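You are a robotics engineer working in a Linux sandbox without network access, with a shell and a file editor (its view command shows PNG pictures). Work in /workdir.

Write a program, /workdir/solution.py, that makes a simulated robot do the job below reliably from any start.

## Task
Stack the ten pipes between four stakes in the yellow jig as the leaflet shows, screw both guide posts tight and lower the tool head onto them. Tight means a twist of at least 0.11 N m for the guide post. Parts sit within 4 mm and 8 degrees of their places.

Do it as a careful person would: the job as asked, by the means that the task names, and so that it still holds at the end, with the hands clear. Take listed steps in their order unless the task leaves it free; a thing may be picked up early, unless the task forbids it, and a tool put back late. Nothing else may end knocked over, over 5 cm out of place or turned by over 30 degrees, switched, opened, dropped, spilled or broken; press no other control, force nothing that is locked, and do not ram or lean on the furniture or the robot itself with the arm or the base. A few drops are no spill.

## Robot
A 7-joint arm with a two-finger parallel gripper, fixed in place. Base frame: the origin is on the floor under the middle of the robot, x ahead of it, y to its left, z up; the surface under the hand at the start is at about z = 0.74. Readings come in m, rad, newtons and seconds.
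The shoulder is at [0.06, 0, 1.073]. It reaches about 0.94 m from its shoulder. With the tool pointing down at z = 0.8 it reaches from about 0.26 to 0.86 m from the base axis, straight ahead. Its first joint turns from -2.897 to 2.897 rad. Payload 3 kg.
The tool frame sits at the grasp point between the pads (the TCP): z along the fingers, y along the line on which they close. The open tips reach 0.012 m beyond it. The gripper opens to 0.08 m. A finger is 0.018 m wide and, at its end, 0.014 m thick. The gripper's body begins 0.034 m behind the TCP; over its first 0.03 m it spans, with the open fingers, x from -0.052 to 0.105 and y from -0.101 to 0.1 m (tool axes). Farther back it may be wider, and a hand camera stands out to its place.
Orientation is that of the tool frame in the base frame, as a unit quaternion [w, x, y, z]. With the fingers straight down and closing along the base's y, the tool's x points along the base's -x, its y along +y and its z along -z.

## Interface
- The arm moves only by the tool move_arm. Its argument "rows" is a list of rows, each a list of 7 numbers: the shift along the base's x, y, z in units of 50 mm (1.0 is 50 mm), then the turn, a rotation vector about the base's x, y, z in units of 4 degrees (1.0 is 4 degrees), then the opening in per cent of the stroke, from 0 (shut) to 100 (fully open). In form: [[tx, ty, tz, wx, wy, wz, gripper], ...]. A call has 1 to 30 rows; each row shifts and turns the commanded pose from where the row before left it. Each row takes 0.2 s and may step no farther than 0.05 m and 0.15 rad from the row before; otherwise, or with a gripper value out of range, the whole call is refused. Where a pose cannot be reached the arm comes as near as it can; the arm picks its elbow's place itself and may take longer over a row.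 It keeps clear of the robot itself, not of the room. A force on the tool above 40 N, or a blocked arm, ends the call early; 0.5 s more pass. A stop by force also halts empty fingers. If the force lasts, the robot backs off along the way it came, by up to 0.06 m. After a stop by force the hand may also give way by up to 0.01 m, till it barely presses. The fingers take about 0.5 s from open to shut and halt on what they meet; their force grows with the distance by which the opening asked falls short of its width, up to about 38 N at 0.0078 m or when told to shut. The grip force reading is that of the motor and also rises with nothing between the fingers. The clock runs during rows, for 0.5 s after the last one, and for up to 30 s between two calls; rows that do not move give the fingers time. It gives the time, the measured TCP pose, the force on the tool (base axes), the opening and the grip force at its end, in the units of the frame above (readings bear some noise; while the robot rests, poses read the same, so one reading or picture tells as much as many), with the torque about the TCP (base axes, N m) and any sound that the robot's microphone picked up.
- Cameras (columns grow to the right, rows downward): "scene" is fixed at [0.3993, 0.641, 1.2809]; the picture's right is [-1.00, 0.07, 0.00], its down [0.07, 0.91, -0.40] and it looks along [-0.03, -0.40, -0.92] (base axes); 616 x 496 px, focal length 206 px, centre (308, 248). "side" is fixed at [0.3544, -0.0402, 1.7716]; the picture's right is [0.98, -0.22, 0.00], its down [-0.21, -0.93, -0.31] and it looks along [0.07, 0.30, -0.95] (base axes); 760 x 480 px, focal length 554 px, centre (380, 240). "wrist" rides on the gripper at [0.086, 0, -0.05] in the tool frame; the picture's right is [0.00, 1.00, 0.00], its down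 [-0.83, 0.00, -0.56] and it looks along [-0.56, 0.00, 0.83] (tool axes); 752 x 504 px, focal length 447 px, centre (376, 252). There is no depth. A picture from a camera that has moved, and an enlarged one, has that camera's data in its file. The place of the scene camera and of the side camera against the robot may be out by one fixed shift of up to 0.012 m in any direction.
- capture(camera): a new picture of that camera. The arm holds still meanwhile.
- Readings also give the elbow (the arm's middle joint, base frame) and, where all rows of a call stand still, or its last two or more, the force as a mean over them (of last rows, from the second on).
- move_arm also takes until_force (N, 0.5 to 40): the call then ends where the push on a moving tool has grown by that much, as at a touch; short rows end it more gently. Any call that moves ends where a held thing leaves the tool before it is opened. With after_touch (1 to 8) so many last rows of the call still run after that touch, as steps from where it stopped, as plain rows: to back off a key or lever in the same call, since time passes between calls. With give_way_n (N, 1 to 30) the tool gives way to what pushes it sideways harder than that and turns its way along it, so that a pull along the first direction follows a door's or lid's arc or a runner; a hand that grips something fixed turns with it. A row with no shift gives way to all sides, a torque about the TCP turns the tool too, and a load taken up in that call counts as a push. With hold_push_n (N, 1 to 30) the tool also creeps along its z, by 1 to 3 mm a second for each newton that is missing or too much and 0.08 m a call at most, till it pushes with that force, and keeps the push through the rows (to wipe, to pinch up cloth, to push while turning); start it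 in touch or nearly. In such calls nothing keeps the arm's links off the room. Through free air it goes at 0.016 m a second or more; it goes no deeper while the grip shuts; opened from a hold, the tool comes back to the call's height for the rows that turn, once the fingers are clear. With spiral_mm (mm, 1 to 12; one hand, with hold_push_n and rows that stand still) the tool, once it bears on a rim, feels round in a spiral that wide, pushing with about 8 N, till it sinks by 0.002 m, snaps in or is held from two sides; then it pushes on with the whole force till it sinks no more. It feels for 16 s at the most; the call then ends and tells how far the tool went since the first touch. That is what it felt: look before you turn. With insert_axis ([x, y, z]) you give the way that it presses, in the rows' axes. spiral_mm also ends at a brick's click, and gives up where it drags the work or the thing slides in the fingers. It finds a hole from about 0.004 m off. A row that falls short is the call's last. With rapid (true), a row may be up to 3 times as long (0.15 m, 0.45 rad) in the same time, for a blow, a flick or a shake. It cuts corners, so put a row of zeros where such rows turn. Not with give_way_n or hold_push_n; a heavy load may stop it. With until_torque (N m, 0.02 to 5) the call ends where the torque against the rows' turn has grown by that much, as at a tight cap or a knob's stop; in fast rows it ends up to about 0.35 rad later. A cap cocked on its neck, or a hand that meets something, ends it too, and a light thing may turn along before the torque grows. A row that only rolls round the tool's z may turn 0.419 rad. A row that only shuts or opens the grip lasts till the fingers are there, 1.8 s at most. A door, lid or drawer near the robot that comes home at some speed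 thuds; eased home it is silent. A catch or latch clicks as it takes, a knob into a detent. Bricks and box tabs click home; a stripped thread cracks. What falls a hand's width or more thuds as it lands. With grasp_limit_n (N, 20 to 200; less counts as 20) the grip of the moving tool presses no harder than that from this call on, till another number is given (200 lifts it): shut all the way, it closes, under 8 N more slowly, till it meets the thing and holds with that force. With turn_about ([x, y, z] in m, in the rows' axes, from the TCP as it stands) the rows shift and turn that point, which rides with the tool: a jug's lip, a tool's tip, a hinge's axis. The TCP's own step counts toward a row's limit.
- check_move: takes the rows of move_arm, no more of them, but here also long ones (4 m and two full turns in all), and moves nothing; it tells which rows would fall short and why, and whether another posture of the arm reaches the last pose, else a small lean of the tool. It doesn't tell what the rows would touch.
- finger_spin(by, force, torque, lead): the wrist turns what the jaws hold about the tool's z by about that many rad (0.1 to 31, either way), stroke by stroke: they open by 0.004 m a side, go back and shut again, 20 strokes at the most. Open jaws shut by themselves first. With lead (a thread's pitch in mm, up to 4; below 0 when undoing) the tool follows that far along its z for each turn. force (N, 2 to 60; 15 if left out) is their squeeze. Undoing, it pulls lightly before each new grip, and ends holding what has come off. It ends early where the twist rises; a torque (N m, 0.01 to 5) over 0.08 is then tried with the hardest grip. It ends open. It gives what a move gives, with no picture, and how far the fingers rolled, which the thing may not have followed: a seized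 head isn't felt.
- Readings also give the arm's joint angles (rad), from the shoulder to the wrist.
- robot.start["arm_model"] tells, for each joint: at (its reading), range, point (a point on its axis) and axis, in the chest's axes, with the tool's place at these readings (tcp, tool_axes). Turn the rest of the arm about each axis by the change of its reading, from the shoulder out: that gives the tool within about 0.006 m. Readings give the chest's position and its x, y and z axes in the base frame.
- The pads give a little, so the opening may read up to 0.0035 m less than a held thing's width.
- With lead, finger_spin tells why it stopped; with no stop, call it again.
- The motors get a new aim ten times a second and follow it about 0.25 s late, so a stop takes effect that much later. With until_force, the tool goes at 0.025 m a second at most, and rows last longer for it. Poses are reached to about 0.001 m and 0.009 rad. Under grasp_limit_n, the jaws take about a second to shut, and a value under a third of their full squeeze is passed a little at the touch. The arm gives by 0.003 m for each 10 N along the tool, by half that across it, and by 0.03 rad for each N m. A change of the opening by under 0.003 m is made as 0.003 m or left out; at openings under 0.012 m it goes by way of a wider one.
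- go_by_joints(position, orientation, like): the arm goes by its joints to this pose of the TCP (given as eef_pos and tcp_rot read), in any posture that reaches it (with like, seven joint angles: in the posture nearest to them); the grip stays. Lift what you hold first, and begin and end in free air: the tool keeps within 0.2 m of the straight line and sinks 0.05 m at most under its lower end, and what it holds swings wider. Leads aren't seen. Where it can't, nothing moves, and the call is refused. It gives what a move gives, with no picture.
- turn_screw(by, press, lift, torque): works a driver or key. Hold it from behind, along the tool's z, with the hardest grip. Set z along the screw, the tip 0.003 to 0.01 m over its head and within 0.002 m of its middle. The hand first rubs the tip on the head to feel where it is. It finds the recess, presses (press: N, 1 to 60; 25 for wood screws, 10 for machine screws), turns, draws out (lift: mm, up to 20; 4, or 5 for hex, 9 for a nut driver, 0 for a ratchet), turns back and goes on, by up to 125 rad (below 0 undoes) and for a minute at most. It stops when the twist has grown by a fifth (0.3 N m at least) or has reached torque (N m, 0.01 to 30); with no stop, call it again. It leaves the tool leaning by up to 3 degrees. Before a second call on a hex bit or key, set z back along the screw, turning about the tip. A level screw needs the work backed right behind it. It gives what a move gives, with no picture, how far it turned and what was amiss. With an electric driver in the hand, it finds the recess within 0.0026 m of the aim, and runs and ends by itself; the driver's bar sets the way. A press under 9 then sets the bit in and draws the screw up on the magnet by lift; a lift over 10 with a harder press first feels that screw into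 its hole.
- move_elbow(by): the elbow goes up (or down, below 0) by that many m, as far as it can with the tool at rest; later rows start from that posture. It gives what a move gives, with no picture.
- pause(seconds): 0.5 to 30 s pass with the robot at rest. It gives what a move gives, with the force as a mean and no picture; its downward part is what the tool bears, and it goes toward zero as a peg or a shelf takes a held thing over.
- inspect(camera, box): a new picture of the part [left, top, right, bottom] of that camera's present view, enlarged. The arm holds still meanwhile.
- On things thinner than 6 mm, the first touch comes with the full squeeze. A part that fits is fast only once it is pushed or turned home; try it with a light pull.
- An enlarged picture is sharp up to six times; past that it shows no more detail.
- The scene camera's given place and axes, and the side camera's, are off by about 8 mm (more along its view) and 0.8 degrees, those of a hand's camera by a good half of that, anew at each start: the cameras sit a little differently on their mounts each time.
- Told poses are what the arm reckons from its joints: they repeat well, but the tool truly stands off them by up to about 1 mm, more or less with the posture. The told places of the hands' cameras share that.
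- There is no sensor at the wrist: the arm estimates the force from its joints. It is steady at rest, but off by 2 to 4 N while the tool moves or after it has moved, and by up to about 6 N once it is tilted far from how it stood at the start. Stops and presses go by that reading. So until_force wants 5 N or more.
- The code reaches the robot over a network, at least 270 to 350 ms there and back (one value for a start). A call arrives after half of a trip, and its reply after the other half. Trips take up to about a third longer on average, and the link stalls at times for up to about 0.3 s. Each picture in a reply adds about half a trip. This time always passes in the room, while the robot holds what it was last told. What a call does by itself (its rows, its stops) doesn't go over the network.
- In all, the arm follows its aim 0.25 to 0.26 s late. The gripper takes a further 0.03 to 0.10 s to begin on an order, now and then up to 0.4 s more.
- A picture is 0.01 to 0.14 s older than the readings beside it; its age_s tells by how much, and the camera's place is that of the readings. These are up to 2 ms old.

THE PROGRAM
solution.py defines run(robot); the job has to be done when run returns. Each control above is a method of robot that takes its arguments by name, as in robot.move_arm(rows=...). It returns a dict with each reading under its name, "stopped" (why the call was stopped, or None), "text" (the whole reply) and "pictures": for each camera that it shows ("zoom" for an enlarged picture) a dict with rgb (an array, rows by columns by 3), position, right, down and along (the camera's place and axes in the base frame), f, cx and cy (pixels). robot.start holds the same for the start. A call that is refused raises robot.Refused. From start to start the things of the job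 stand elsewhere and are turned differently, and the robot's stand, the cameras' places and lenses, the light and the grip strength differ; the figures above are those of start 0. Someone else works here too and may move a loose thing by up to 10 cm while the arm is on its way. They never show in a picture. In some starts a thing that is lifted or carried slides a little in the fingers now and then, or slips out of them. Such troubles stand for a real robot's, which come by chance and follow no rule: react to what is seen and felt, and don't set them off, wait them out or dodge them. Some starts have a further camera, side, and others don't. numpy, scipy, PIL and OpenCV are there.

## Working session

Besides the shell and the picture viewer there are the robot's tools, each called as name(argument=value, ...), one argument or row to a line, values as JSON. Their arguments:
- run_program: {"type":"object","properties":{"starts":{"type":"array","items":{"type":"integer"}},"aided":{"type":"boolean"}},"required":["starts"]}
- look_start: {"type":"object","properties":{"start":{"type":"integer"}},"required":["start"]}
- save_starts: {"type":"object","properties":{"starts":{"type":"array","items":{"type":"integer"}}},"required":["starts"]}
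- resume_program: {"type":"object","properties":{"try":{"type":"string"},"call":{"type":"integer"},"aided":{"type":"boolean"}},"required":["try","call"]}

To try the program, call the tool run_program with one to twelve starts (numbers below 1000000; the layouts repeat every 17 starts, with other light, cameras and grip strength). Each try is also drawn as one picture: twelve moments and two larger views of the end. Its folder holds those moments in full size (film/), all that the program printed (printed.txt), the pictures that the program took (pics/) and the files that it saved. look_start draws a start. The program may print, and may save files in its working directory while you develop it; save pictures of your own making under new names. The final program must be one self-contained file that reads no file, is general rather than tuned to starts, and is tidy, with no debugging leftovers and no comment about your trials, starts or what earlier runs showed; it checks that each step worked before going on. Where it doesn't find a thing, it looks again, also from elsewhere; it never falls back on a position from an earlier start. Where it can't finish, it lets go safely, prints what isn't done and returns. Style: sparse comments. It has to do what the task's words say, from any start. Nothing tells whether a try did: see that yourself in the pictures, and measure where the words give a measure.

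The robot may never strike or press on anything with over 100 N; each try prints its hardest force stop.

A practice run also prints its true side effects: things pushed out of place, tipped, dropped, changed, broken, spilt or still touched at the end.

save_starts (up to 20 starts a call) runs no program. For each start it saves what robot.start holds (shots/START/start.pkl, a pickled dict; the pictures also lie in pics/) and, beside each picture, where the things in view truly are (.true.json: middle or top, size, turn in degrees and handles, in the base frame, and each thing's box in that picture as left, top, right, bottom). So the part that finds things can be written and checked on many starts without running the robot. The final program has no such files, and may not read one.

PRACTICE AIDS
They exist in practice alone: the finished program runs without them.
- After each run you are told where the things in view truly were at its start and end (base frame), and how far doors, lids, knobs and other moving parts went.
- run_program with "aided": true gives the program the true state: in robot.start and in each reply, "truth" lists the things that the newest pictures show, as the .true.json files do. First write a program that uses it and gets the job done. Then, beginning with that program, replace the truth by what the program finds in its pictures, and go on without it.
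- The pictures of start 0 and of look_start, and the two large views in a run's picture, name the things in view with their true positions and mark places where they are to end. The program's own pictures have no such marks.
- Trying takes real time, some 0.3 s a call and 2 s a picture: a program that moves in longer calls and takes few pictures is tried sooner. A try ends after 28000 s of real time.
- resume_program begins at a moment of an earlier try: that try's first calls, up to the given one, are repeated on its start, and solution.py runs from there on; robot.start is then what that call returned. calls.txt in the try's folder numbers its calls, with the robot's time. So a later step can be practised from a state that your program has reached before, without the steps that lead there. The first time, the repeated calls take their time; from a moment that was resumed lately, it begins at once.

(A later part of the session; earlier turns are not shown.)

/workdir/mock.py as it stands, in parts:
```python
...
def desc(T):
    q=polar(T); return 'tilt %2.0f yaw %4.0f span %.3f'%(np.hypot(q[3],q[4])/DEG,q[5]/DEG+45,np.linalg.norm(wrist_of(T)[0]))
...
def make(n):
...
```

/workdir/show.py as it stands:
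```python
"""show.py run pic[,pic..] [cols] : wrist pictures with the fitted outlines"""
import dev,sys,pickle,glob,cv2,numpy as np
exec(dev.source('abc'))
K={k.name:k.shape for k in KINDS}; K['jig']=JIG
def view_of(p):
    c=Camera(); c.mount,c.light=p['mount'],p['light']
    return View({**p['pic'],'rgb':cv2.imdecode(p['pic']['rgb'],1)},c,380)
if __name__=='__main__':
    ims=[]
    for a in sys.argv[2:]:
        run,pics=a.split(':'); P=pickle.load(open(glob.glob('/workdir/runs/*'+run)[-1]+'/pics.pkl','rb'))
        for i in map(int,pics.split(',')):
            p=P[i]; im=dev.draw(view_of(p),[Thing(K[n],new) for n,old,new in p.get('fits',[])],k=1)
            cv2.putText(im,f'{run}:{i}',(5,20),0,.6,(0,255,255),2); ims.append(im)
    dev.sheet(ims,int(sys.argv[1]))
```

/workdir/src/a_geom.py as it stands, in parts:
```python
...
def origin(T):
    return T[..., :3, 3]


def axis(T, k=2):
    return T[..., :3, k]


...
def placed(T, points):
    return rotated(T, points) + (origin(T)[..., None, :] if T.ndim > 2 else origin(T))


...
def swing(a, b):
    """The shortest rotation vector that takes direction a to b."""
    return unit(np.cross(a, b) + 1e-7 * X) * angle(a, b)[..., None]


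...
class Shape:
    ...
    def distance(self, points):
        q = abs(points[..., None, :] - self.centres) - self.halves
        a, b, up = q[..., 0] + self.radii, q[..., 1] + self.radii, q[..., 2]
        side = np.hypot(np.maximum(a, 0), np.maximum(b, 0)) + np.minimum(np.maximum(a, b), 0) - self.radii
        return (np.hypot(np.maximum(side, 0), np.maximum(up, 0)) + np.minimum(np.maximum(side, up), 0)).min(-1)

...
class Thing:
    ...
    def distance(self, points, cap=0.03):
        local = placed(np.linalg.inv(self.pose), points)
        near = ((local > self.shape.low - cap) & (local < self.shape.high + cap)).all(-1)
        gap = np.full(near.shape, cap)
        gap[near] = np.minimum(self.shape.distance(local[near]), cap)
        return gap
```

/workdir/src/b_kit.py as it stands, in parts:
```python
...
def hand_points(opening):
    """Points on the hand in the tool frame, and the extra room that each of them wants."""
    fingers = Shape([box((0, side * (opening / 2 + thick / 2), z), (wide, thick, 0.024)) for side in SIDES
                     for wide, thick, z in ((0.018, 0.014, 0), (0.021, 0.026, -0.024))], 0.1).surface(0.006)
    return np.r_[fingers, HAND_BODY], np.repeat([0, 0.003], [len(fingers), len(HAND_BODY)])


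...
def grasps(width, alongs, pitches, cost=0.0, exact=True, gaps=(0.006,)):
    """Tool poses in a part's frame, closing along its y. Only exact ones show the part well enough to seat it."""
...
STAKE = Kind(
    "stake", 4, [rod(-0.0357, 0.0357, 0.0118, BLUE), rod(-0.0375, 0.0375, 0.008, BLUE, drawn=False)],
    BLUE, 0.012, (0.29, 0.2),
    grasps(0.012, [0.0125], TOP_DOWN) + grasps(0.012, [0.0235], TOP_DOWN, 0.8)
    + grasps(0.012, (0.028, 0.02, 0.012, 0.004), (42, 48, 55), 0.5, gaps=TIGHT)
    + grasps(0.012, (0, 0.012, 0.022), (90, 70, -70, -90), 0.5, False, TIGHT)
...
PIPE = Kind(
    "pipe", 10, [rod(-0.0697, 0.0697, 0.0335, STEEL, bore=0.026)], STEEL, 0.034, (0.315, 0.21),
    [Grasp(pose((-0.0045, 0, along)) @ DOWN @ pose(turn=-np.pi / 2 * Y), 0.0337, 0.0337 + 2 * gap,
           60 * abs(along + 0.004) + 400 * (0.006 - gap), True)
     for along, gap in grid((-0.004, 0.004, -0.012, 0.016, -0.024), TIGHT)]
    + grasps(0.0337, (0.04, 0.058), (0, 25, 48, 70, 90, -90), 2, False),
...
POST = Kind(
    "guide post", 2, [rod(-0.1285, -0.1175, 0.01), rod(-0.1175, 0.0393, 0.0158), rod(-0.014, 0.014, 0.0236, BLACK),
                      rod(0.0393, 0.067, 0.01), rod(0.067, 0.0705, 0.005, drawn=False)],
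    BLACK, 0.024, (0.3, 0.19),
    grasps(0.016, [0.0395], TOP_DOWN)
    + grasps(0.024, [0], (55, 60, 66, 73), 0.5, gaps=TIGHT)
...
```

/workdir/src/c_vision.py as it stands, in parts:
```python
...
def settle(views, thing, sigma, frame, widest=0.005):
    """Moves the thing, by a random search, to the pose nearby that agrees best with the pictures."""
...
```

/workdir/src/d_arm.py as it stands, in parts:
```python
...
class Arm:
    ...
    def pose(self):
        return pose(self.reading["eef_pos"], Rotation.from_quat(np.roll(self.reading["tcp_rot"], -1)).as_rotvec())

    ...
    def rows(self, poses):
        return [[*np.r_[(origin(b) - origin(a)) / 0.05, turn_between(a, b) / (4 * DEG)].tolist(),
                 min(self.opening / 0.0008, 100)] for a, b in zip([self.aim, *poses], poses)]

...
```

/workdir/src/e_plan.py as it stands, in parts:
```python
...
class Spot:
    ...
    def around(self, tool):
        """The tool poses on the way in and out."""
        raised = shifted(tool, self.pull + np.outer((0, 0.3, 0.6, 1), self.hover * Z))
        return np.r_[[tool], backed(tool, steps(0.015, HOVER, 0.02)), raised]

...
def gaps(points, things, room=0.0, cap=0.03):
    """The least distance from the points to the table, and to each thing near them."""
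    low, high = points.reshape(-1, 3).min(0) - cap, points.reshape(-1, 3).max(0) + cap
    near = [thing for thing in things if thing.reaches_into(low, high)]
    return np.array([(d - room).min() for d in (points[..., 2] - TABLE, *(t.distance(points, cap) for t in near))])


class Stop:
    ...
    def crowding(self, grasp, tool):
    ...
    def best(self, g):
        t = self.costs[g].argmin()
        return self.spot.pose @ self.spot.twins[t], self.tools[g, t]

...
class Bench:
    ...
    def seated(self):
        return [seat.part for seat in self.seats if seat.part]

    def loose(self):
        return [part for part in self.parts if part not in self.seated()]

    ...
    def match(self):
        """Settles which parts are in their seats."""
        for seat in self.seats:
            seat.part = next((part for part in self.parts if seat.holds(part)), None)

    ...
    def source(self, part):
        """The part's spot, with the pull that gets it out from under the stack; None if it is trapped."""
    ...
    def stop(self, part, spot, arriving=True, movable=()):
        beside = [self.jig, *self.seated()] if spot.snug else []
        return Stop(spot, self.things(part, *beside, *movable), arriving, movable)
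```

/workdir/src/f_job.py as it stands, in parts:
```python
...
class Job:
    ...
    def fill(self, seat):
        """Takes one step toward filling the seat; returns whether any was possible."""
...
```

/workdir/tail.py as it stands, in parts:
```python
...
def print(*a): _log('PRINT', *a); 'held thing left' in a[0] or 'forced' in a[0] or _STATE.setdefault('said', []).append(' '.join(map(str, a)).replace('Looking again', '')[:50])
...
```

```bash
cd /workdir && L=runs/029_start411/log.txt; grep -n "PUSH\|left the\|PRINT\|search stake\|PLAN stake\|no reach" $L | cut -c1-230 | awk '!(/PLAN stake/ && /none/ && c++>6)' | head -60; echo; L=runs/029_start412/log.txt;  n=$(grep -n "left the" $L | head -1 | cut -d: -f1); tail -n +$((n-8)) $L | cut -c1-230 | grep -v "END\|align pipe\|align stake" | head -50; echo; grep -B6 -A8 "40" runs/029_start403/log.txt | grep -B6 -A6 "stopped in row.*force\|above" | cut -c1-230 | head -30
```

```text
7:  60.2 search stake 4 of 4 views 10 pic 10 t 2.1 [0.55, 0.6, 0.55, 0.5]
10:  60.2 PLAN stake 1 0 t 0.1 [-400.  -84.   55.] tilt 0 yaw 14 span 0.550 -> [83. 45. 61.] tilt 0 yaw 43 span 0.599 g [ 0.   0.  12.5]
20: 107.7 PLAN stake 1 0 t 0.1 [-400.  -29.   55.] tilt 0 yaw 16 span 0.598 -> [-83.  45.  61.] tilt 0 yaw 44 span 0.583 g [ 0.   0.  12.5]
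25: 126.7    move_arm {} z 0.9111 F [-0.4, -1.3, 0.4] Tz 0.09 w 0.0 stopped in row 17: the held thing left the tool ['heard: thud']
26: 126.7 PRINT Looking again: stopped in row 17: the held thing left the tool; the commanded pose is now the measured one.
33: 146.1 search stake 1 of 1 views 3 pic 17 t 0.6 [0.58] [-89.  14.  18.] [-0.62, 0.79, 0.0]
34: 146.1 PLAN stake 1 0 t 3.3 none
35: 146.1 PLAN stake 1 53 t 13.4 none
36: 146.1 PLAN stake 1 15053 t 19.8 none
37: 146.1 PUSH [-59. -17.  37.] tilt 20 yaw 84 span 0.477 [-15.4  19.7   0. ]
48: 213.2 search stake 1 of 1 views 3 pic 20 t 0.6 [0.6] [-96.  24.  18.] [-0.6, 0.8, 0.0]
49: 213.2 PLAN stake 1 0 t 2.9 none
50: 213.2 PLAN stake 1 53 t 14.6 none
51: 213.2 PLAN stake 1 15053 t 20.6 none
52: 213.2 PUSH [-60. -19.  29.] tilt 20 yaw -8 span 0.597 [-30.1  39.9   0. ]
61: 281.0 search stake 1 of 1 views 3 pic 23 t 0.6 [0.6] [-121.   52.   18.] [-0.78, 0.62, 0.0]
62: 281.0 PLAN stake 1 0 t 3.0 none
65: 281.0 PUSH [-81.  13.  26.] tilt 0 yaw -40 span 0.557 [-19.6  15.5   0. ]
74: 346.5 search stake 1 of 1 views 3 pic 26 t 0.6 [0.61] [-137.   65.   18.] [-0.78, 0.62, 0.0]
78: 346.5 PUSH [-152.   46.   26.] tilt 0 yaw 44 span 0.595 [49.7 62.7  0. ]
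86: 410.1 search stake 0 of 1 views 3 pic 29 t 3.8 [0.0, 0.0, 0.0, 0.0, 0.0, 0.0, 0.0, 0.0, 0.0, 0.0]
96: 428.8 search stake 0 of 1 views 6 pic 32 t 5.9 [0.0, 0.0, 0.0, 0.0, 0.0, 0.0, 0.0, 0.0, 0.0, 0.0]
106: 450.1 search stake 0 of 1 views 6 pic 35 t 6.4 [0.0, 0.0, 0.0, 0.0, 0.0, 0.0, 0.0, 0.0, 0.0, 0.0]
116: 473.4 search stake 0 of 1 views 6 pic 38 t 6.2 [0.0, 0.0, 0.0, 0.0, 0.0, 0.0, 0.0, 0.0, 0.0, 0.0]
129: 499.9 search stake 0 of 1 views 6 pic 41 t 0.8 
138: 513.0 search stake 1 of 1 views 6 pic 44 t 1.2 [0.36] [-14. 216.  31.] [0.19, -0.59, 0.79]
139: 513.0 PLAN stake 1 0 t 0.5 [ -9. 203.  49.] tilt 38 yaw 7 span 0.661 -> [-83.  45.  72.] tilt 0 yaw 44 span 0.582 g [ 0.   0.  23.5]
141: 526.2 PRINT Looking again: a stake isn't where it should be.
149: 549.2 search stake 0 of 1 views 3 pic 48 t 3.8 [0.0, 0.0, 0.0, 0.0, 0.0, 0.0, 0.0, 0.0, 0.0, 0.0]
162: 567.0 search stake 0 of 1 views 6 pic 51 t 7.3 [0.0, 0.0, 0.0, 0.0, 0.0, 0.0, 0.0, 0.0, 0.0, 0.0]
173: 589.8 search stake 0 of 1 views 6 pic 54 t 6.6 [0.0, 0.0, 0.0, 0.0, 0.0, 0.0, 0.0, 0.0, 0.0, 0.0]
190: 614.5 search stake 1 of 1 views 6 pic 57 t 1.3 [0.35] [-52. 237.  13.] [-0.97, 0.09, 0.24]
194: 614.5 PLAN stake 1 0 t 0.1 [-399.   26.   55.] tilt 0 yaw 18 span 0.645 -> [-83.  45.  61.] tilt 0 yaw 44 span 0.583 g [ 0.   0.  12.5]
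207: 658.7 PLAN stake 1 0 t 0.1 [-399.   81.   55.] tilt 6 yaw 35 span 0.678 -> [ 83. -45.  61.] tilt 6 yaw 45 span 0.499 g [ 0.   0.  12.5]
362:1109.7 search stake 0 of 1 views 3 pic 96 t 3.8 [0.0, 0.0, 0.0, 0.0, 0.0, 0.0, 0.0, 0.0, 0.0, 0.0]
368:1127.9 search stake 0 of 1 views 6 pic 99 t 7.4 [0.0, 0.0, 0.0, 0.0, 0.0, 0.0, 0.0, 0.0, 0.0, 0.0]
374:1150.5 search stake 0 of 1 views 6 pic 102 t 6.4 [0.0, 0.0, 0.0, 0.0, 0.0, 0.0, 0.0, 0.0, 0.0, 0.0]
376:1171.1 search stake 0 of 1 views 6 pic 105 t 0.8 
381:1192.0 search stake 0 of 1 views 6 pic 108 t 0.9 
386:1204.8 search stake 1 of 1 views 6 pic 111 t 1.2 [0.34] [-14. 218.  29.] [0.21, -0.58, 0.78]
390:1235.3 search stake 0 of 1 views 3 pic 114 t 3.7 [0.0, 0.0, 0.0, 0.0, 0.0, 0.0, 0.0, 0.0, 0.0, 0.0]
396:1253.5 search stake 0 of 1 views 6 pic 117 t 7.3 [0.0, 0.0, 0.0, 0.0, 0.0, 0.0, 0.0, 0.0, 0.0, 0.0]
402:1275.9 search stake 0 of 1 views 6 pic 120 t 6.1 [0.0, 0.0, 0.0, 0.0, 0.0, 0.0, 0.0, 0.0, 0.0, 0.0]
404:1296.2 search stake 0 of 1 views 6 pic 123 t 1.2 [0.08]
409:1317.5 search stake 0 of 1 views 6 pic 126 t 0.8 
414:1330.4 search stake 1 of 1 views 6 pic 129 t 1.1 [0.33] [-25. 222.  30.] [-0.11, -0.52, 0.85]
418:1330.4 PRINT Stopping: no stake can be brought to its place.
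419:1361.8 PRINT Not done: place 1 x stake, place 1 x tool head, place 2 x guide post, tighten 2 x guide post

 662.9    finger_spin {'by': 1, 'force': 30, 'torque': 0.17, 'lead': 1.5} z 0.9291 F [-1.2, 0.6, 0.5] Tz -0.21 w 0.0257 the twist at the wrist rose to the torque asked for ['stops so far: 1, the hardest at 40 N', 'fingers rolled: 
 676.0    finger_spin {'by': 1, 'force': 30, 'torque': 0.21, 'lead': 1.5} z 0.9296 F [-0.6, -0.7, 1.6] Tz -0.19 w 0.0257 the twist at the wrist rose to the torque asked for ['stops so far: 1, the hardest at 40 N', 'fingers rolled:
 680.4    align guide post 1 pic 57 0.32 moved [ 0.2  0.7 -2.6] turn 0.1 err [ 0.   0.1 -1.1]
 680.4 PLAN guide post 1 0 t 0.0 [400.  44. 181.] tilt 0 yaw 52 span 0.687 -> [124.   0. 194.] tilt 0 yaw 48 span 0.520 g [ 0.   0.  39.5]
 687.5    align guide post 1 pic 58 0.43 moved [0.4 0.  0. ] turn 0.1 err [524.2  45.3  -9.3]
 692.7    move_arm {'until_force': 7.5} z 0.9204 F [0.4, -0.1, 1.4] Tz -0.22 w 0.0288  ['stops so far: 1, the hardest at 40 N']
 692.7    feel short 0.9
 693.9    grip 0.0158 24.3 [0.06, 0.91, 0.13, 1.07, -0.1, 1.16, -0.86]
 699.2    move_arm {} z 1.0287 F [0.2, -0.9, 1.6] Tz -0.1 w 0.0 stopped in row 16: the held thing left the tool ['heard: thud', 'stops so far: 1, the hardest at 40 N']
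 699.2 PRINT Looking again: stopped in row 16: the held thing left the tool; the commanded pose is now the measured one.
 703.3    move_arm {'until_force': 15} z 1.0794 F [-0.6, 0.5, -0.1] Tz -0.05 w 0.0081  ['stops so far: 1, the hardest at 40 N']
 716.8 search guide post 1 of 1 views 3 pic 61 t 0.7 [0.44] [ 151. -131.   11.] [-0.49, -0.87, -0.01]
 716.8 PLAN guide post 1 0 t 0.4 none
 716.8 PLAN guide post 1 14 t 1.7 [ 152. -132.   18.] tilt 7 yaw 178 span 0.417 -> [-499.  -35.   19.] tilt 7 yaw -39 span 0.596 g [-7.  0.  0.]
 738.4    align guide post 1 pic 62 0.40 moved [ 0.4  0.8 -0.1] turn 0.2 err [ 290.  -104.8 -110.5]
 743.8    move_arm {'until_force': 7.5} z 0.7583 F [-1.4, 0.5, 1.8] Tz -0.19 w 0.036  ['stops so far: 1, the hardest at 40 N']
 743.8    feel short 0.3
 745.0    grip 0.0236 24.2 [0.19, 0.5, 0.13, 2.37, 0.22, 0.27, -3.35]
 759.3    inhand guide post pic 63 0.23 n 1 w 0.0232 moved [-0.1 -0.7 -0.2] turn 0.2 err [-376.   -66.2  -91.9]
 763.1    move_arm {'until_force': 7.5} z 0.7599 F [-1.7, -0.3, -1.1] Tz -0.22 w 0.0232 stopped in row 8: TOUCH ['stops so far: 1, the hardest at 40 N']
 763.1    feel short 5.7
 783.6    align guide post 3 pic 66 0.46 moved [-5.3  1.2  0.7] turn 1.1 err [-380.7  -64.6 -109.5]
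 783.6 PLAN guide post 1 0 t 0.2 [-504.  -34.   23.] tilt 24 yaw -36 span 0.669 -> [131.  -7. 155.] tilt 66 yaw 64 span 0.475 g [-10.   0.   0.]
 794.7    align guide post 1 pic 67 0.55 moved [-1.2 -0.8 -0. ] turn 0.4 err [-382.1  -65.4 -109.5]
 799.9    move_arm {'until_force': 7.5} z 0.7623 F [-0.6, 0.1, 3.9] Tz -0.11 w 0.0363  ['stops so far: 1, the hardest at 40 N']
 799.9    feel short 0.7
 801.1    grip 0.0236 24.1 [1.2, 1.07, 0.29, 1.23, 0.07, 1.16, 0.51]
 813.9    inhand guide post pic 68 0.34 n 1 w 0.0232 moved [ 0.8 -0.7 -2.2] turn 0.0 err [248.9  -0.9  52.6]
 813.9    align jig/other 1 pic 68 0.00 moved [0. 0. 0.] turn 0.0 
 818.7    move_arm {'until_force': 7.5} z 0.8937 F [-1.0, 0.4, -2.2] Tz 0.09 w 0.0232  ['stops so far: 1, the hardest at 40 N']
 818.7    feel short 1.3
 824.1    align guide post 1 pic 69 0.06 moved [-0.1 -0.  -0.4] turn 0.0 err [247.8   0.    1.1]
 824.1 PRINT Looking again: a guide post isn't where it should be.
 828.7    move_arm {'until_force': 15} z 0.9454 F [-0.3, 1.8, -5.7] Tz -0.05 w 0.0443  ['stops so far: 1, the hardest at 40 N']
 845.0 search guide post 1 of 1 views 3 pic 72 t 0.6 [0.4] [ 146. -100.   15.] [0.55, -0.82, -0.15]
 845.0 PLAN guide post 1 0 t 0.0 none
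 845.0 PLAN guide post 1 14 t 4.2 none
 845.0 PLAN guide post 1 1014 t 4.3 none
 870.8    align tool head 2 pic 75 0.54 moved [-0.1 -0.8 -0.1] turn 0.2 err [-0.2 -1.2 -1.3]
 870.8 search guide post 1 of 1 views 3 pic 75 t 0.8 [0.4] [ 146. -100.   15.] [0.55, -0.82, -0.15]
 870.8 PLAN guide post 1 0 t 0.0 none
 870.8 PLAN guide post 1 14 t 4.7 none
 870.8 PLAN guide post 1 1014 t 4.7 none
 897.8    align tool head 2 pic 78 0.55 moved [-0.1 -0.  -0.1] turn 0.1 err [-0.3 -1.2 -1.4]
 897.8 search guide post 1 of 1 views 3 pic 78 t 0.6 [0.4] [ 146. -100.   15.] [0.55, -0.82, -0.14]
 897.8 PLAN guide post 1 0 t 0.0 none
 897.8 PLAN guide post 1 14 t 4.6 none
 897.8 PLAN guide post 1 1014 t 4.5 none
 897.8 PRINT Stopping: no guide post can be brought to its place.
 920.4 PRINT Not done: place 1 x tool head, place 1 x guide post, tighten 1 x guide post

 594.5    align guide post 1 pic 58 0.41 moved [-0.2  0.4 -0. ] turn 0.1 err [ 0.3  0.9 -1.6]
 599.9    move_arm {'until_force': 7.5} z 0.9205 F [1.7, 0.4, -0.1] Tz 0.17 w 0.0283  
 599.9    feel short 0.7
 601.2    grip 0.0158 30.2 [0.14, 0.88, -0.01, 1.14, 0.08, 1.04, -0.69]
 612.4    inhand guide post pic 59 0.30 n 1 w 0.0158 moved [-0.8  0.6  0.2] turn 0.1 err [-1.1  1.5 -1. ]
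 612.4    align jig/other 1 pic 59 0.44 moved [-0.4 -0.2 -0. ] turn 0.0 
 617.0    move_arm {'until_force': 7.5} z 0.9340 F [-0.6, 0.7, -2.9] Tz 0.14 w 0.0158 stopped in row 10: the force on the tool passed its limit at 40 N (the readings are from after the stop) ['stops so far: 1, the hardest at 40 N'
 617.0    feel short 4.8
 622.5    align guide post 1 pic 60 0.35 moved [-0.8 -0.2  1.4] turn 0.1 err [-1.1  1.  -1. ]
 622.5 TIGHTEN
 624.7    align guide post 1 pic 61 0.35 moved [ 0.6  0.  -0.1] turn 0.1 err [-0.4  1.  -1.1]
 630.2    move_arm {'until_force': 7.5} z 0.9326 F [1.5, -0.3, 2.5] Tz 0.25 w 0.0278  ['stops so far: 1, the hardest at 40 N']
 630.2    feel short 0.9
```

```bash
cd /workdir && python show.py 3 start411:16,19,25,44 start412:60,68,69,71 start402:70; grep -B3 -A3 "passed its limit" runs/029_start412/log.txt | cut -c1-200; grep -h "passed its limit" runs/02[2-9]*/log.txt | cut -c1-150
```

```text
 544.0    grip 0.0158 24.3 [0.3, 0.65, -0.3, 1.54, 0.22, 0.97, -0.86]
 554.3    inhand guide post pic 54 0.32 n 1 w 0.0158 moved [-0.5  0.4 -0.2] turn 0.4 err [-0.3  0.9 -1.7]
 554.3    align jig/other 1 pic 54 0.50 moved [0.1 0.4 0. ] turn 0.0 
 558.6    move_arm {'until_force': 7.5} z 0.9341 F [-0.4, 1.0, -0.9] Tz -0.15 w 0.0158 stopped in row 10: the force on the tool passed its limit at 40 N (the readings are from after the stop) ['stops 
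 558.6    feel short 4.3
 563.2    align guide post 1 pic 55 0.34 moved [0.  0.6 1.1] turn 0.1 err [-0.1 -0.1 -1.4]
 563.2 TIGHTEN
 921.0    move_arm {'until_force': 7.5} z 0.7564 F [2.3, -3.2, 1.5] Tz 0.24 w 0.0241 stopped in row 4: the force on the tool passed its limit at 40 N 
 327.8    move_arm {} z 0.7772 F [-0.2, -0.9, 0.7] Tz 0.11 w 0.0112 stopped in row 15: the force on the tool passed its limit at 40 N (the readings ar
 327.8 PRINT Looking again: stopped in row 15: the force on the tool passed its limit at 40 N (the readings are from after the stop); the commanded po
 617.0    move_arm {'until_force': 7.5} z 0.9340 F [-0.6, 0.7, -2.9] Tz 0.14 w 0.0158 stopped in row 10: the force on the tool passed its limit at 40 
 558.6    move_arm {'until_force': 7.5} z 0.9341 F [-0.4, 1.0, -0.9] Tz -0.15 w 0.0158 stopped in row 10: the force on the tool passed its limit at 40
```

View /workdir/v/a.png

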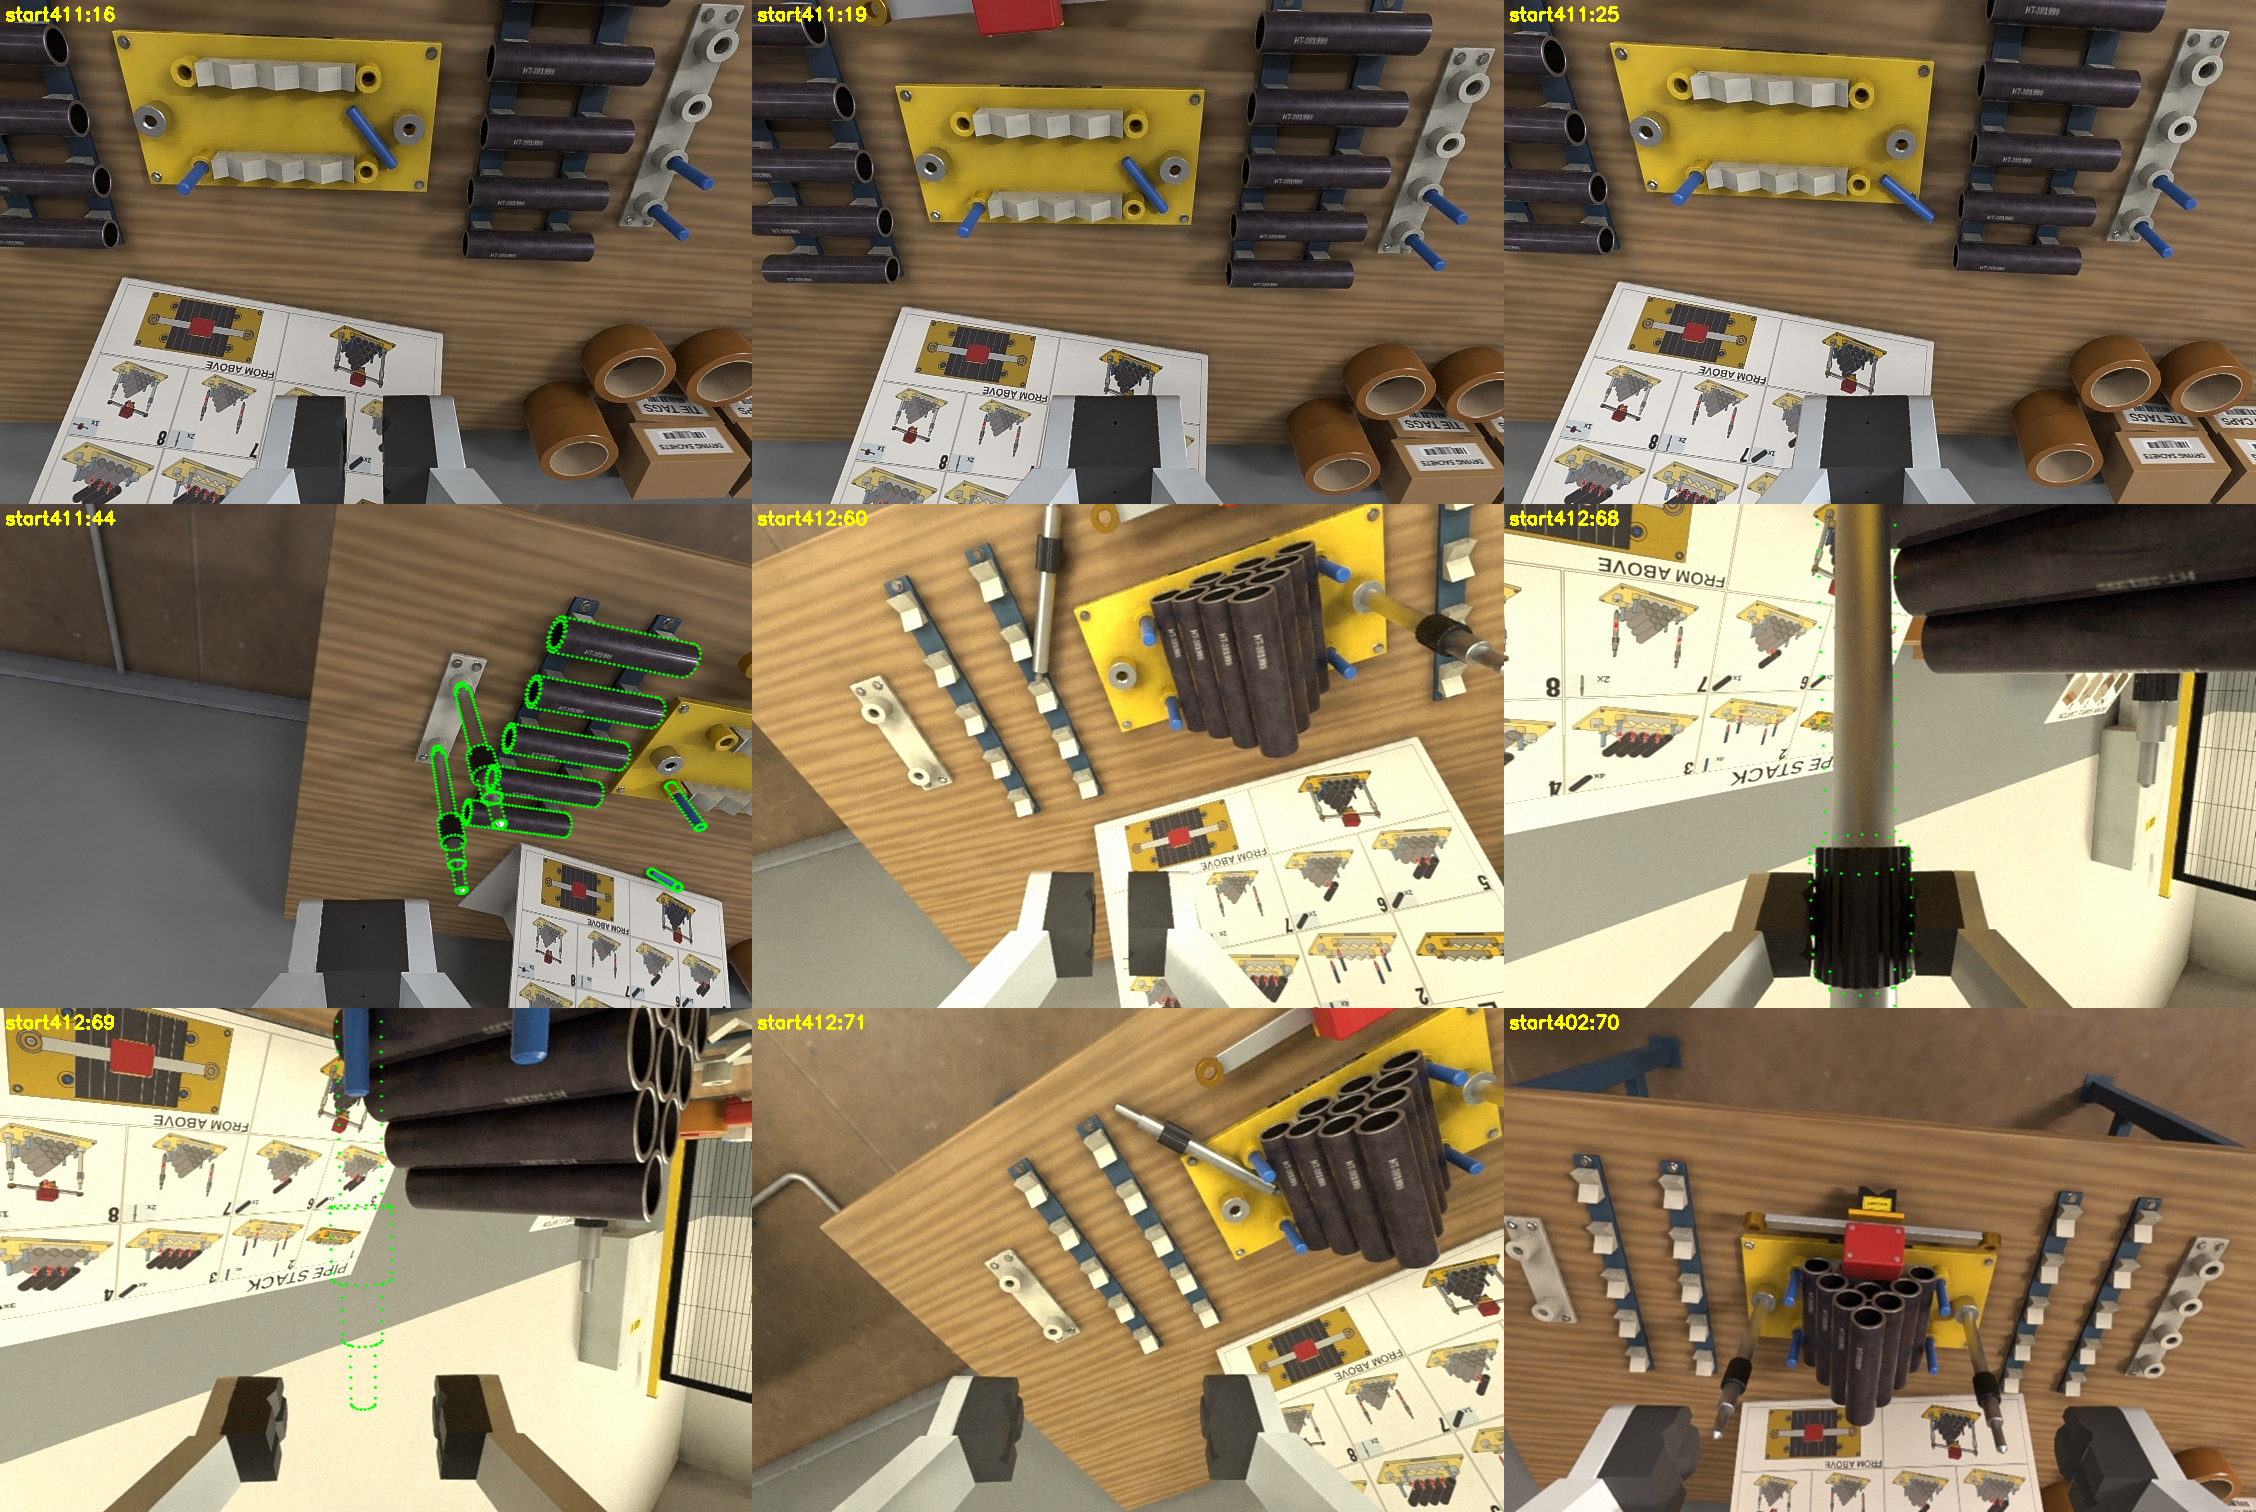

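```bash
cd /workdir && cat t_case.py; cat t_cover.py; cat mock.py | head -40
```

```text
"""t_case.py layout seated u v z dx dy : can this dropped stake be had?"""
import sys
from mock import *
n,k=map(int,sys.argv[1:3]); u,v,z,dx,dy=map(float,sys.argv[3:8])
job=make(n); job.quiet=True; b=job.bench
for _ in range(k): job.step()
b.match()
part=[p for p in b.loose() if p.kind is STAKE][0]
part.pose=b.frame@pose((u/1e3,v/1e3,z/1e3),np.arctan2(dy,dx)*Z)@pose(turn=np.pi/2*Y)
job.quiet=False; t=time.time()
b.laid_out.remove(part)
while part not in b.seated() and job.fill(b.seats[k]): b.match()
print(part in b.seated(),time.time()-t)
"""t_cover.py kind seed n : planner coverage for dropped parts"""
import sys
from mock import *
kind={'stake':STAKE,'post':POST,'pipe':PIPE}[sys.argv[1]]
def drop(b,part,rng,zone):
    things=b.things(part); low=[t for t in things if t.kind is not PIPE or t in b.seated()]
    while True:
        x,y=rng.uniform(*zone[0]),rng.uniform(*zone[1]); yaw=rng.uniform(0,2*np.pi)
        def rest(x,y):
            best=None
            for tilt in (0,2,-2,4,-4,7,-7,10,-10,14,-14,20,-20):
                T=b.frame@pose((x,y,0),yaw*Z)@pose(turn=(90+tilt)*DEG*Y); sk=placed(T,kind.skin)
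                zs=np.arange(.005,.05,.0005); P=sk+zs[:,None,None]*Z
                d=np.min([P[...,2]-TABLE]+[t.distance(P,.001) for t in low if t.reaches_into(P.min((0,1)),P.max((0,1)))],0).min(1)
                ok=np.flatnonzero(d>-2e-4)
                if len(ok) and (best is None or zs[ok[0]]<best[0]): best=zs[ok[0]],shifted(T,zs[ok[0]]*Z)
            return best
        r=rest(x,y)
        if r is None or r[0]>kind.girth/2+.016 or gaps(placed(r[1],kind.skin),things).min()<-.001: continue
        T=r[1]
        if rng.uniform()<.7:
            side=unit(np.cross(Z,axis(T)))*rng.choice((1,-1))
            for d in np.arange(0,rng.uniform(0,.15),.001):
                if gaps(placed(shifted(T,.001*side),kind.skin),things).min()<-4e-4: break
                T=shifted(T,.001*side)
        return T
for i in (map(int,sys.argv[2].strip(",").split(",")) if "," in sys.argv[2] else range(int(sys.argv[2]),int(sys.argv[2])+int(sys.argv[3]))):
    rng=np.random.default_rng(i); n=int(rng.integers(17)); job=make(n); job.quiet=True; b=job.bench
    class Stop_(Exception): pass
    seats=[s for s in b.seats if s.kind is kind]; k=int(rng.integers(len(seats)))
    while True:
        b.match()
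        if all(s.part for s in b.seats[:b.seats.index(seats[k])]): break
        if kind is POST:
            s=[s for s in b.seats if not s.part][0]; p=[p for p in b.loose() if p.kind is s.kind][0]; p.pose=s.rest
            h=[p for p in b.parts if p.kind is HEAD][0]
            if b.in_the_way(h): h.pose=b.frame@pose((0,-.15,.065),np.pi/2*Z)
        else: job.step()
    job.tight={s for s in b.seats if s.kind is POST and s.part}
    part=sorted([p for p in b.loose() if p.kind is kind],key=lambda p:origin(p.pose)@axis(b.frame,1))[0]
    part.pose=drop(b,part,rng,{STAKE:((-.47,.1),(-.11,.12)),POST:((-.2,.45),(-.1,.12)),PIPE:((-.3,.3),(-.13,.13))}[kind])
    Fi=np.linalg.inv(b.frame); d='%s %s'%((placed(Fi,origin(part.pose))*1e3).round(),(rotated(Fi,axis(part.pose))*100).round())
    b.laid_out.remove(part); job.hops=[]; job.quiet="," not in sys.argv[2]; t=time.time(); res='ok'; P0=part.pose
    try:
        for _ in range(12):
            b.match()
            if part in b.seated(): break
            s=[s for s in seats if not s.part][0]
            if not job.fill(s): res='FAIL'; break
        else: res='LOOP'
    except (Trouble,Upset) as e: res=str(e)
    print(i,'L',n,k,d,res,''.join(h[0][1].upper() if h[1] else h[0][1] for h in job.hops),'%.0fs'%(time.time()-t),flush=True)
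    if res=='FAIL' and ',' in sys.argv[2]:
        mov=[o for o in b.loose() if o is not part]; st=b.stop(part,b.source(part),False,mov); rows=[]
        nm=lambda t:t.kind.name if t.kind else [k for k,v in globals().items() if v is t.shape][0]
        near=[t for t in st.things if np.linalg.norm(origin(t.pose)-origin(part.pose))<.5]
        for g,gr in enumerate(st.grasps):
            pts,room=hand_points(gr.opening)
            for t in np.flatnonzero(np.isfinite(st.costs[g]))[:60]:
                P=placed(st.tools[g,t],pts); d=gaps(P,near,room,.005).min()
                rows.append((d,g,t))
        rows.sort(reverse=True)
        for d,g,t in rows[:3]:
            gr=st.grasps[g]; pts,room=hand_points(gr.opening); tool=st.tools[g,t]; P=placed(st.spot.around(tool),pts)
            w=min(near,key=lambda o:(o.distance(P,.01)-room).min())
            print('    %.1f'%(d*1e3),gr.width,(origin(gr.pose)*1e3).round(),desc(tool),nm(w),'%.1f'%((w.distance(P,.01)-room).min()*1e3),'cost %.1f'%st.crowding(gr,tool),'arm %.0f'%(gaps(forearm_points(tool),st.things,.06,.1).min()*1e3),[nm(o) for o in st.spot.blockers(gr,tool,mov)])
from dev import *
import warnings
exec(source())
class Refused(Exception): pass
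class Mock:
    Refused=Refused
    def __init__(s):
        s.T=pose((.293,.4576,1.1))@DOWN; s.w=.08; s.start=s.read(); s.n=0; s.job=None; s.trace=[]
    def read(s,st=None):
        q=Rotation.from_matrix(s.T[:3,:3]).as_quat()
        return {'eef_pos':origin(s.T).tolist(),'tcp_rot':np.roll(q,1).tolist(),'width':s.w,'stopped':st,'joint angles':[0]*7,'text':''}
    def check_move(s,rows):
        assert len(rows)<=30; return {'text':'every row is in reach'}
    def move_arm(s,rows,**k):
        assert 1<=len(rows)<=30,len(rows)
        for r in rows:
            r=np.array(r); assert np.linalg.norm(r[:3])<=1 and np.linalg.norm(r[3:6])*4*DEG<=.15,r
            s.T=shifted(turned(s.T,r[3:6]*4*DEG),r[:3]*.05); s.w=r[6]*.0008 or s.held; s.n+=1; s.trace.append(s.T)
        return s.read()
    def finger_spin(s,**k): return s.read('the twist at the wrist rose to the torque asked for')
def desc(T):
    q=polar(T); return 'tilt %2.0f yaw %4.0f span %.3f'%(np.hypot(q[3],q[4])/DEG,q[5]/DEG+45,np.linalg.norm(wrist_of(T)[0]))
class MJob(Job):
    quiet=False
    def confirm(s,part,sigma): pass
    def sight_along(s,seat,pipe): s.travel(seat.hand_above(-0.1*Z+0.03*X)); pipe.pose=seat.rest; s.sighted.add(pipe)
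    def survey(s,*a):
        if getattr(s,'nudged',None): s.bench.parts.append(s.nudged); s.nudged=None
        s.bench.match()
    def nudge(s,part): s.cur=part; return super().nudge(part)
    def push(s,start,end,force):
        s.arm.robot.held=0; super().push(start,end,force); p=s.nudged=s.cur; d=origin(end)-origin(start); p.pose=shifted(p.pose,d*(1-.004/np.linalg.norm(d))); s.hops.append(('__',0))
        Fi=np.linalg.inv(s.bench.frame)
        if not s.quiet: print('nudge',(placed(Fi,origin(start))*1000).round(),desc(start),(rotated(Fi,d)*1000).round(),'t%.1f'%(time.time()-s.t0))
    def aim_at(s,spot,goal): return goal@np.linalg.inv(s.in_hand)
    def lower(s,spot,goal):
        s.travel(shifted(goal @ np.linalg.inv(s.in_hand), (spot.depth + 0.018) * Z)); s.arm.move(s.aim_at(spot,goal)); return True
    def carry(s,part,hold):
        s.arm.robot.held=hold.grasp.width; Fi=np.linalg.inv(s.bench.frame); n=s.arm.robot.n; t=time.time()-s.t0
        super().carry(part,hold); s.t0=time.time()
```

```bash
cd /workdir && sed -n 40,70p mock.py; cat > t_case2.py <<'EOF'
"""t_case2.py layout kind seated u v z dx dy dz : why can't this part be had?"""
import sys
from mock import *
kind={'stake':STAKE,'post':POST,'pipe':PIPE}[sys.argv[2]]; n,k=int(sys.argv[1]),int(sys.argv[3]); u,v,z,dx,dy,dz=map(float,sys.argv[4:10])
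job=make(n); job.quiet=True; b=job.bench
for s in b.seats[:k]:
    p=sorted([p for p in b.parts if p.kind is s.kind and p not in b.seated()],key=lambda p:origin(p.pose)@axis(b.frame,1))[0]; p.pose=s.rest; b.match()
job.tight={s for s in b.seats if s.kind is POST and s.part}
part=sorted([p for p in b.loose() if p.kind is kind],key=lambda p:origin(p.pose)@axis(b.frame,1))[0]
part.pose=b.frame@pose((u/1e3,v/1e3,z/1e3),swing(Z,np.array([dx,dy,dz]))); b.laid_out.remove(part)
src=b.source(part); print('source',src and src.pull)
if src:
    st=b.stop(part,src,False); nm=lambda t:t.kind.name if t.kind else [k for k,v in globals().items() if v is t.shape][0]
    for g,gr in enumerate(st.grasps):
        st.settle(g)
        if np.isfinite(st.costs[g].min()): print('ok',g,gr.width,(origin(gr.pose)*1e3).round(),desc(st.best(g)[1]),'%.1f'%st.costs[g].min())
    st=b.stop(part,src,False); rows=[]
    near=[t for t in st.things if np.linalg.norm(origin(t.pose)-origin(part.pose))<.5]
    for g,gr in enumerate(st.grasps):
        pts,room=hand_points(gr.opening)
        for t in np.flatnonzero(np.isfinite(st.costs[g]))[:60]: rows.append((gaps(placed(st.tools[g,t],pts),near,room,.005).min(),g,t))
    for d,g,t in sorted(rows,reverse=True)[:6]:
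        gr=st.grasps[g]; pts,room=hand_points(gr.opening); tool=st.tools[g,t]; P=placed(st.spot.around(tool),pts)
        w=min(near,key=lambda o:(o.distance(P,.01)-room).min()); e=w.distance(P,.01)-room
        print('    %.1f'%(d*1e3),gr.width,(origin(gr.pose)*1e3).round(),desc(tool),nm(w),'%.1f'%(e.min()*1e3),(pts[e.min(0).argmin()]*1e3).round(),'cost %.1f'%st.crowding(gr,tool))
job.quiet=False; t=time.time()
while part not in b.seated() and job.fill(b.seats[k]): b.match()
print(part in b.seated(),time.time()-t)
EOF
python t_case2.py $((411%17)) stake 1 -137 65 18 -.78 .62 0
```

```text
< truncated: earlier output is in /tmp/bash_jobs.1000/9e3f594060ef/stdout >
> [-83.  45.  49.] tilt  0 yaw   44 span 0.583 g [ 0.  0. 12.] rows 42 zmax 0.93 t1.5
stake [-83.  45.  49.] tilt  0 yaw   44 span 0.583 -> [-83.  45.  49.] tilt  0 yaw   44 span 0.583 g [ 0.  0. 12.] rows 42 zmax 0.93 t1.5
stake [-83.  45.  49.] tilt  0 yaw   44 span 0.583 -> [-83.  45.  49.] tilt  0 yaw   44 span 0.583 g [ 0.  0. 12.] rows 42 zmax 0.93 t1.5
stake [-83.  45.  49.] tilt  0 yaw   44 span 0.583 -> [-83.  45.  49.] tilt  0 yaw   44 span 0.583 g [ 0.  0. 12.] rows 42 zmax 0.93 t1.5
stake [-83.  45.  49.] tilt  0 yaw   44 span 0.583 -> [-83.  45.  49.] tilt  0 yaw   44 span 0.583 g [ 0.  0. 12.] rows 42 zmax 0.93 t1.5
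stake [-83.  45.  49.] tilt  0 yaw   44 span 0.583 -> [-83.  45.  49.] tilt  0 yaw   44 span 0.583 g [ 0.  0. 12.] rows 42 zmax 0.93 t1.5
stake [-83.  45.  49.] tilt  0 yaw   44 span 0.583 -> [-83.  45.  49.] tilt  0 yaw   44 span 0.583 g [ 0.  0. 12.] rows 42 zmax 0.93 t1.6
stake [-83.  45.  49.] tilt  0 yaw   44 span 0.583 -> [-83.  45.  49.] tilt  0 yaw   44 span 0.583 g [ 0.  0. 12.] rows 42 zmax 0.93 t1.6
stake [-83.  45.  49.] tilt  0 yaw   44 span 0.583 -> [-83.  45.  49.] tilt  0 yaw   44 span 0.583 g [ 0.  0. 12.] rows 42 zmax 0.93 t1.6
stake [-83.  45.  49.] tilt  0 yaw   44 span 0.583 -> [-83.  45.  49.] tilt  0 yaw   44 span 0.583 g [ 0.  0. 12.] rows 42 zmax 0.93 t1.6
stake [-83.  45.  49.] tilt  0 yaw   44 span 0.583 -> [-83.  45.  49.] tilt  0 yaw   44 span 0.583 g [ 0.  0. 12.] rows 42 zmax 0.93 t1.5
stake [-83.  45.  49.] tilt  0 yaw   44 span 0.583 -> [-83.  45.  49.] tilt  0 yaw   44 span 0.583 g [ 0.  0. 12.] rows 42 zmax 0.93 t1.5
stake [-83.  45.  49.] tilt  0 yaw   44 span 0.583 -> [-83.  45.  49.] tilt  0 yaw   44 span 0.583 g [ 0.  0. 12.] rows 42 zmax 0.93 t1.5
stake [-83.  45.  49.] tilt  0 yaw   44 span 0.583 -> [-83.  45.  49.] tilt  0 yaw   44 span 0.583 g [ 0.  0. 12.] rows 42 zmax 0.93 t1.5
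stake [-83.  45.  49.] tilt  0 yaw   44 span 0.583 -> [-83.  45.  49.] tilt  0 yaw   44 span 0.583 g [ 0.  0. 12.] rows 42 zmax 0.93 t1.5
stake [-83.  45.  49.] tilt  0 yaw   44 span 0.583 -> [-83.  45.  49.] tilt  0 yaw   44 span 0.583 g [ 0.  0. 12.] rows 42 zmax 0.93 t1.6
stake [-83.  45.  49.] tilt  0 yaw   44 span 0.583 -> [-83.  45.  49.] tilt  0 yaw   44 span 0.583 g [ 0.  0. 12.] rows 42 zmax 0.93 t1.6
stake [-83.  45.  49.] tilt  0 yaw   44 span 0.583 -> [-83.  45.  49.] tilt  0 yaw   44 span 0.583 g [ 0.  0. 12.] rows 42 zmax 0.93 t1.6
stake [-83.  45.  49.] tilt  0 yaw   44 span 0.583 -> [-83.  45.  49.] tilt  0 yaw   44 span 0.583 g [ 0.  0. 12.] rows 42 zmax 0.93 t1.6
stake [-83.  45.  49.] tilt  0 yaw   44 span 0.583 -> [-83.  45.  49.] tilt  0 yaw   44 span 0.583 g [ 0.  0. 12.] rows 42 zmax 0.93 t1.6
stake [-83.  45.  49.] tilt  0 yaw   44 span 0.583 -> [-83.  45.  49.] tilt  0 yaw   44 span 0.583 g [ 0.  0. 12.] rows 42 zmax 0.93 t1.6
stake [-83.  45.  49.] tilt  0 yaw   44 span 0.583 -> [-83.  45.  49.] tilt  0 yaw   44 span 0.583 g [ 0.  0. 12.] rows 42 zmax 0.93 t1.6
stake [-83.  45.  49.] tilt  0 yaw   44 span 0.583 -> [-83.  45.  49.] tilt  0 yaw   44 span 0.583 g [ 0.  0. 12.] rows 42 zmax 0.93 t1.6
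stake [-83.  45.  49.] tilt  0 yaw   44 span 0.583 -> [-83.  45.  49.] tilt  0 yaw   44 span 0.583 g [ 0.  0. 12.] rows 42 zmax 0.93 t1.6
stake [-83.  45.  49.] tilt  0 yaw   44 span 0.583 -> [-83.  45.  49.] tilt  0 yaw   44 span 0.583 g [ 0.  0. 12.] rows 42 zmax 0.93 t1.6
stake [-83.  45.  49.] tilt  0 yaw   44 span 0.583 -> [-83.  45.  49.] tilt  0 yaw   44 span 0.583 g [ 0.  0. 12.] rows 42 zmax 0.93 t1.5
stake [-83.  45.  49.] tilt  0 yaw   44 span 0.583 -> [-83.  45.  49.] tilt  0 yaw   44 span 0.583 g [ 0.  0. 12.] rows 42 zmax 0.93 t1.5
stake [-83.  45.  49.] tilt  0 yaw   44 span 0.583 -> [-83.  45.  49.] tilt  0 yaw   44 span 0.583 g [ 0.  0. 12.] rows 42 zmax 0.93 t1.5
stake [-83.  45.  49.] tilt  0 yaw   44 span 0.583 -> [-83.  45.  49.] tilt  0 yaw   44 span 0.583 g [ 0.  0. 12.] rows 42 zmax 0.93 t1.6
stake [-83.  45.  49.] tilt  0 yaw   44 span 0.583
Still running in the background as job /tmp/bash_jobs.1000/9e3f594060ef (pid 12083).
```

```bash
kill -- -$(cat /tmp/bash_jobs.1000/9e3f594060ef/pid); cd /workdir; sed -i 's/^while part not in b.seated() and job.fill(b.seats\[k\]): b.match()/for _ in range(8):\n    if part in b.seated() or not job.fill([s for s in b.seats if s.kind is kind and not s.part][0]): break\n    b.match()/' t_case2.py; sed -n 22,60p /tmp/bash_jobs.1000/9e3f594060ef/stdout | cut -c1-150 | head -24
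```

```text
        except Trouble as e: print('TROUBLE',e)
        print(len(job.hops),job.arm.robot.n*.2)
source [0. 0. 0.]
ok 112 0.012 [-7.  0.  0.] tilt  0 yaw   46 span 0.612 3.5
ok 113 0.012 [-7.  0.  0.] tilt  0 yaw   46 span 0.612 3.5
ok 120 0.012 [-10.   0.   0.] tilt 21 yaw   47 span 0.681 3.0
ok 121 0.012 [-10.   0.   0.] tilt 21 yaw   47 span 0.681 4.1
ok 128 0.012 [10.  0.  0.] tilt 20 yaw   46 span 0.573 3.3
ok 129 0.012 [10.  0.  0.] tilt 20 yaw   46 span 0.573 3.3
ok 134 0.012 [7. 0. 0.] tilt  0 yaw   46 span 0.612 3.5
ok 135 0.012 [7. 0. 0.] tilt  0 yaw   46 span 0.612 3.5
ok 140 0.012 [-7.  0. 12.] tilt  0 yaw   45 span 0.620 3.5
ok 141 0.012 [-7.  0. 12.] tilt  0 yaw   45 span 0.620 3.5
ok 146 0.012 [-7.  0. 12.] tilt 21 yaw   46 span 0.690 4.2
ok 147 0.012 [-7.  0. 12.] tilt 21 yaw   46 span 0.690 5.0
ok 148 0.012 [-10.   0.  12.] tilt 21 yaw   46 span 0.690 1.0
ok 149 0.012 [-10.   0.  12.] tilt 21 yaw   46 span 0.690 1.3
ok 162 0.012 [ 7.  0. 12.] tilt  0 yaw   46 span 0.603 3.5
ok 163 0.012 [ 7.  0. 12.] tilt  0 yaw   46 span 0.603 3.5
ok 164 0.012 [ 0.  0. 22.] tilt  7 yaw   44 span 0.645 0.6
ok 165 0.012 [ 0.  0. 22.] tilt  7 yaw   44 span 0.645 1.6
ok 166 0.012 [-4.  0. 22.] tilt  7 yaw   44 span 0.645 0.4
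ok 167 0.012 [-4.  0. 22.] tilt  7 yaw   44 span 0.645 1.4
ok 168 0.012 [-7.  0. 22.] tilt  7 yaw   45 span 0.645 0.2
```

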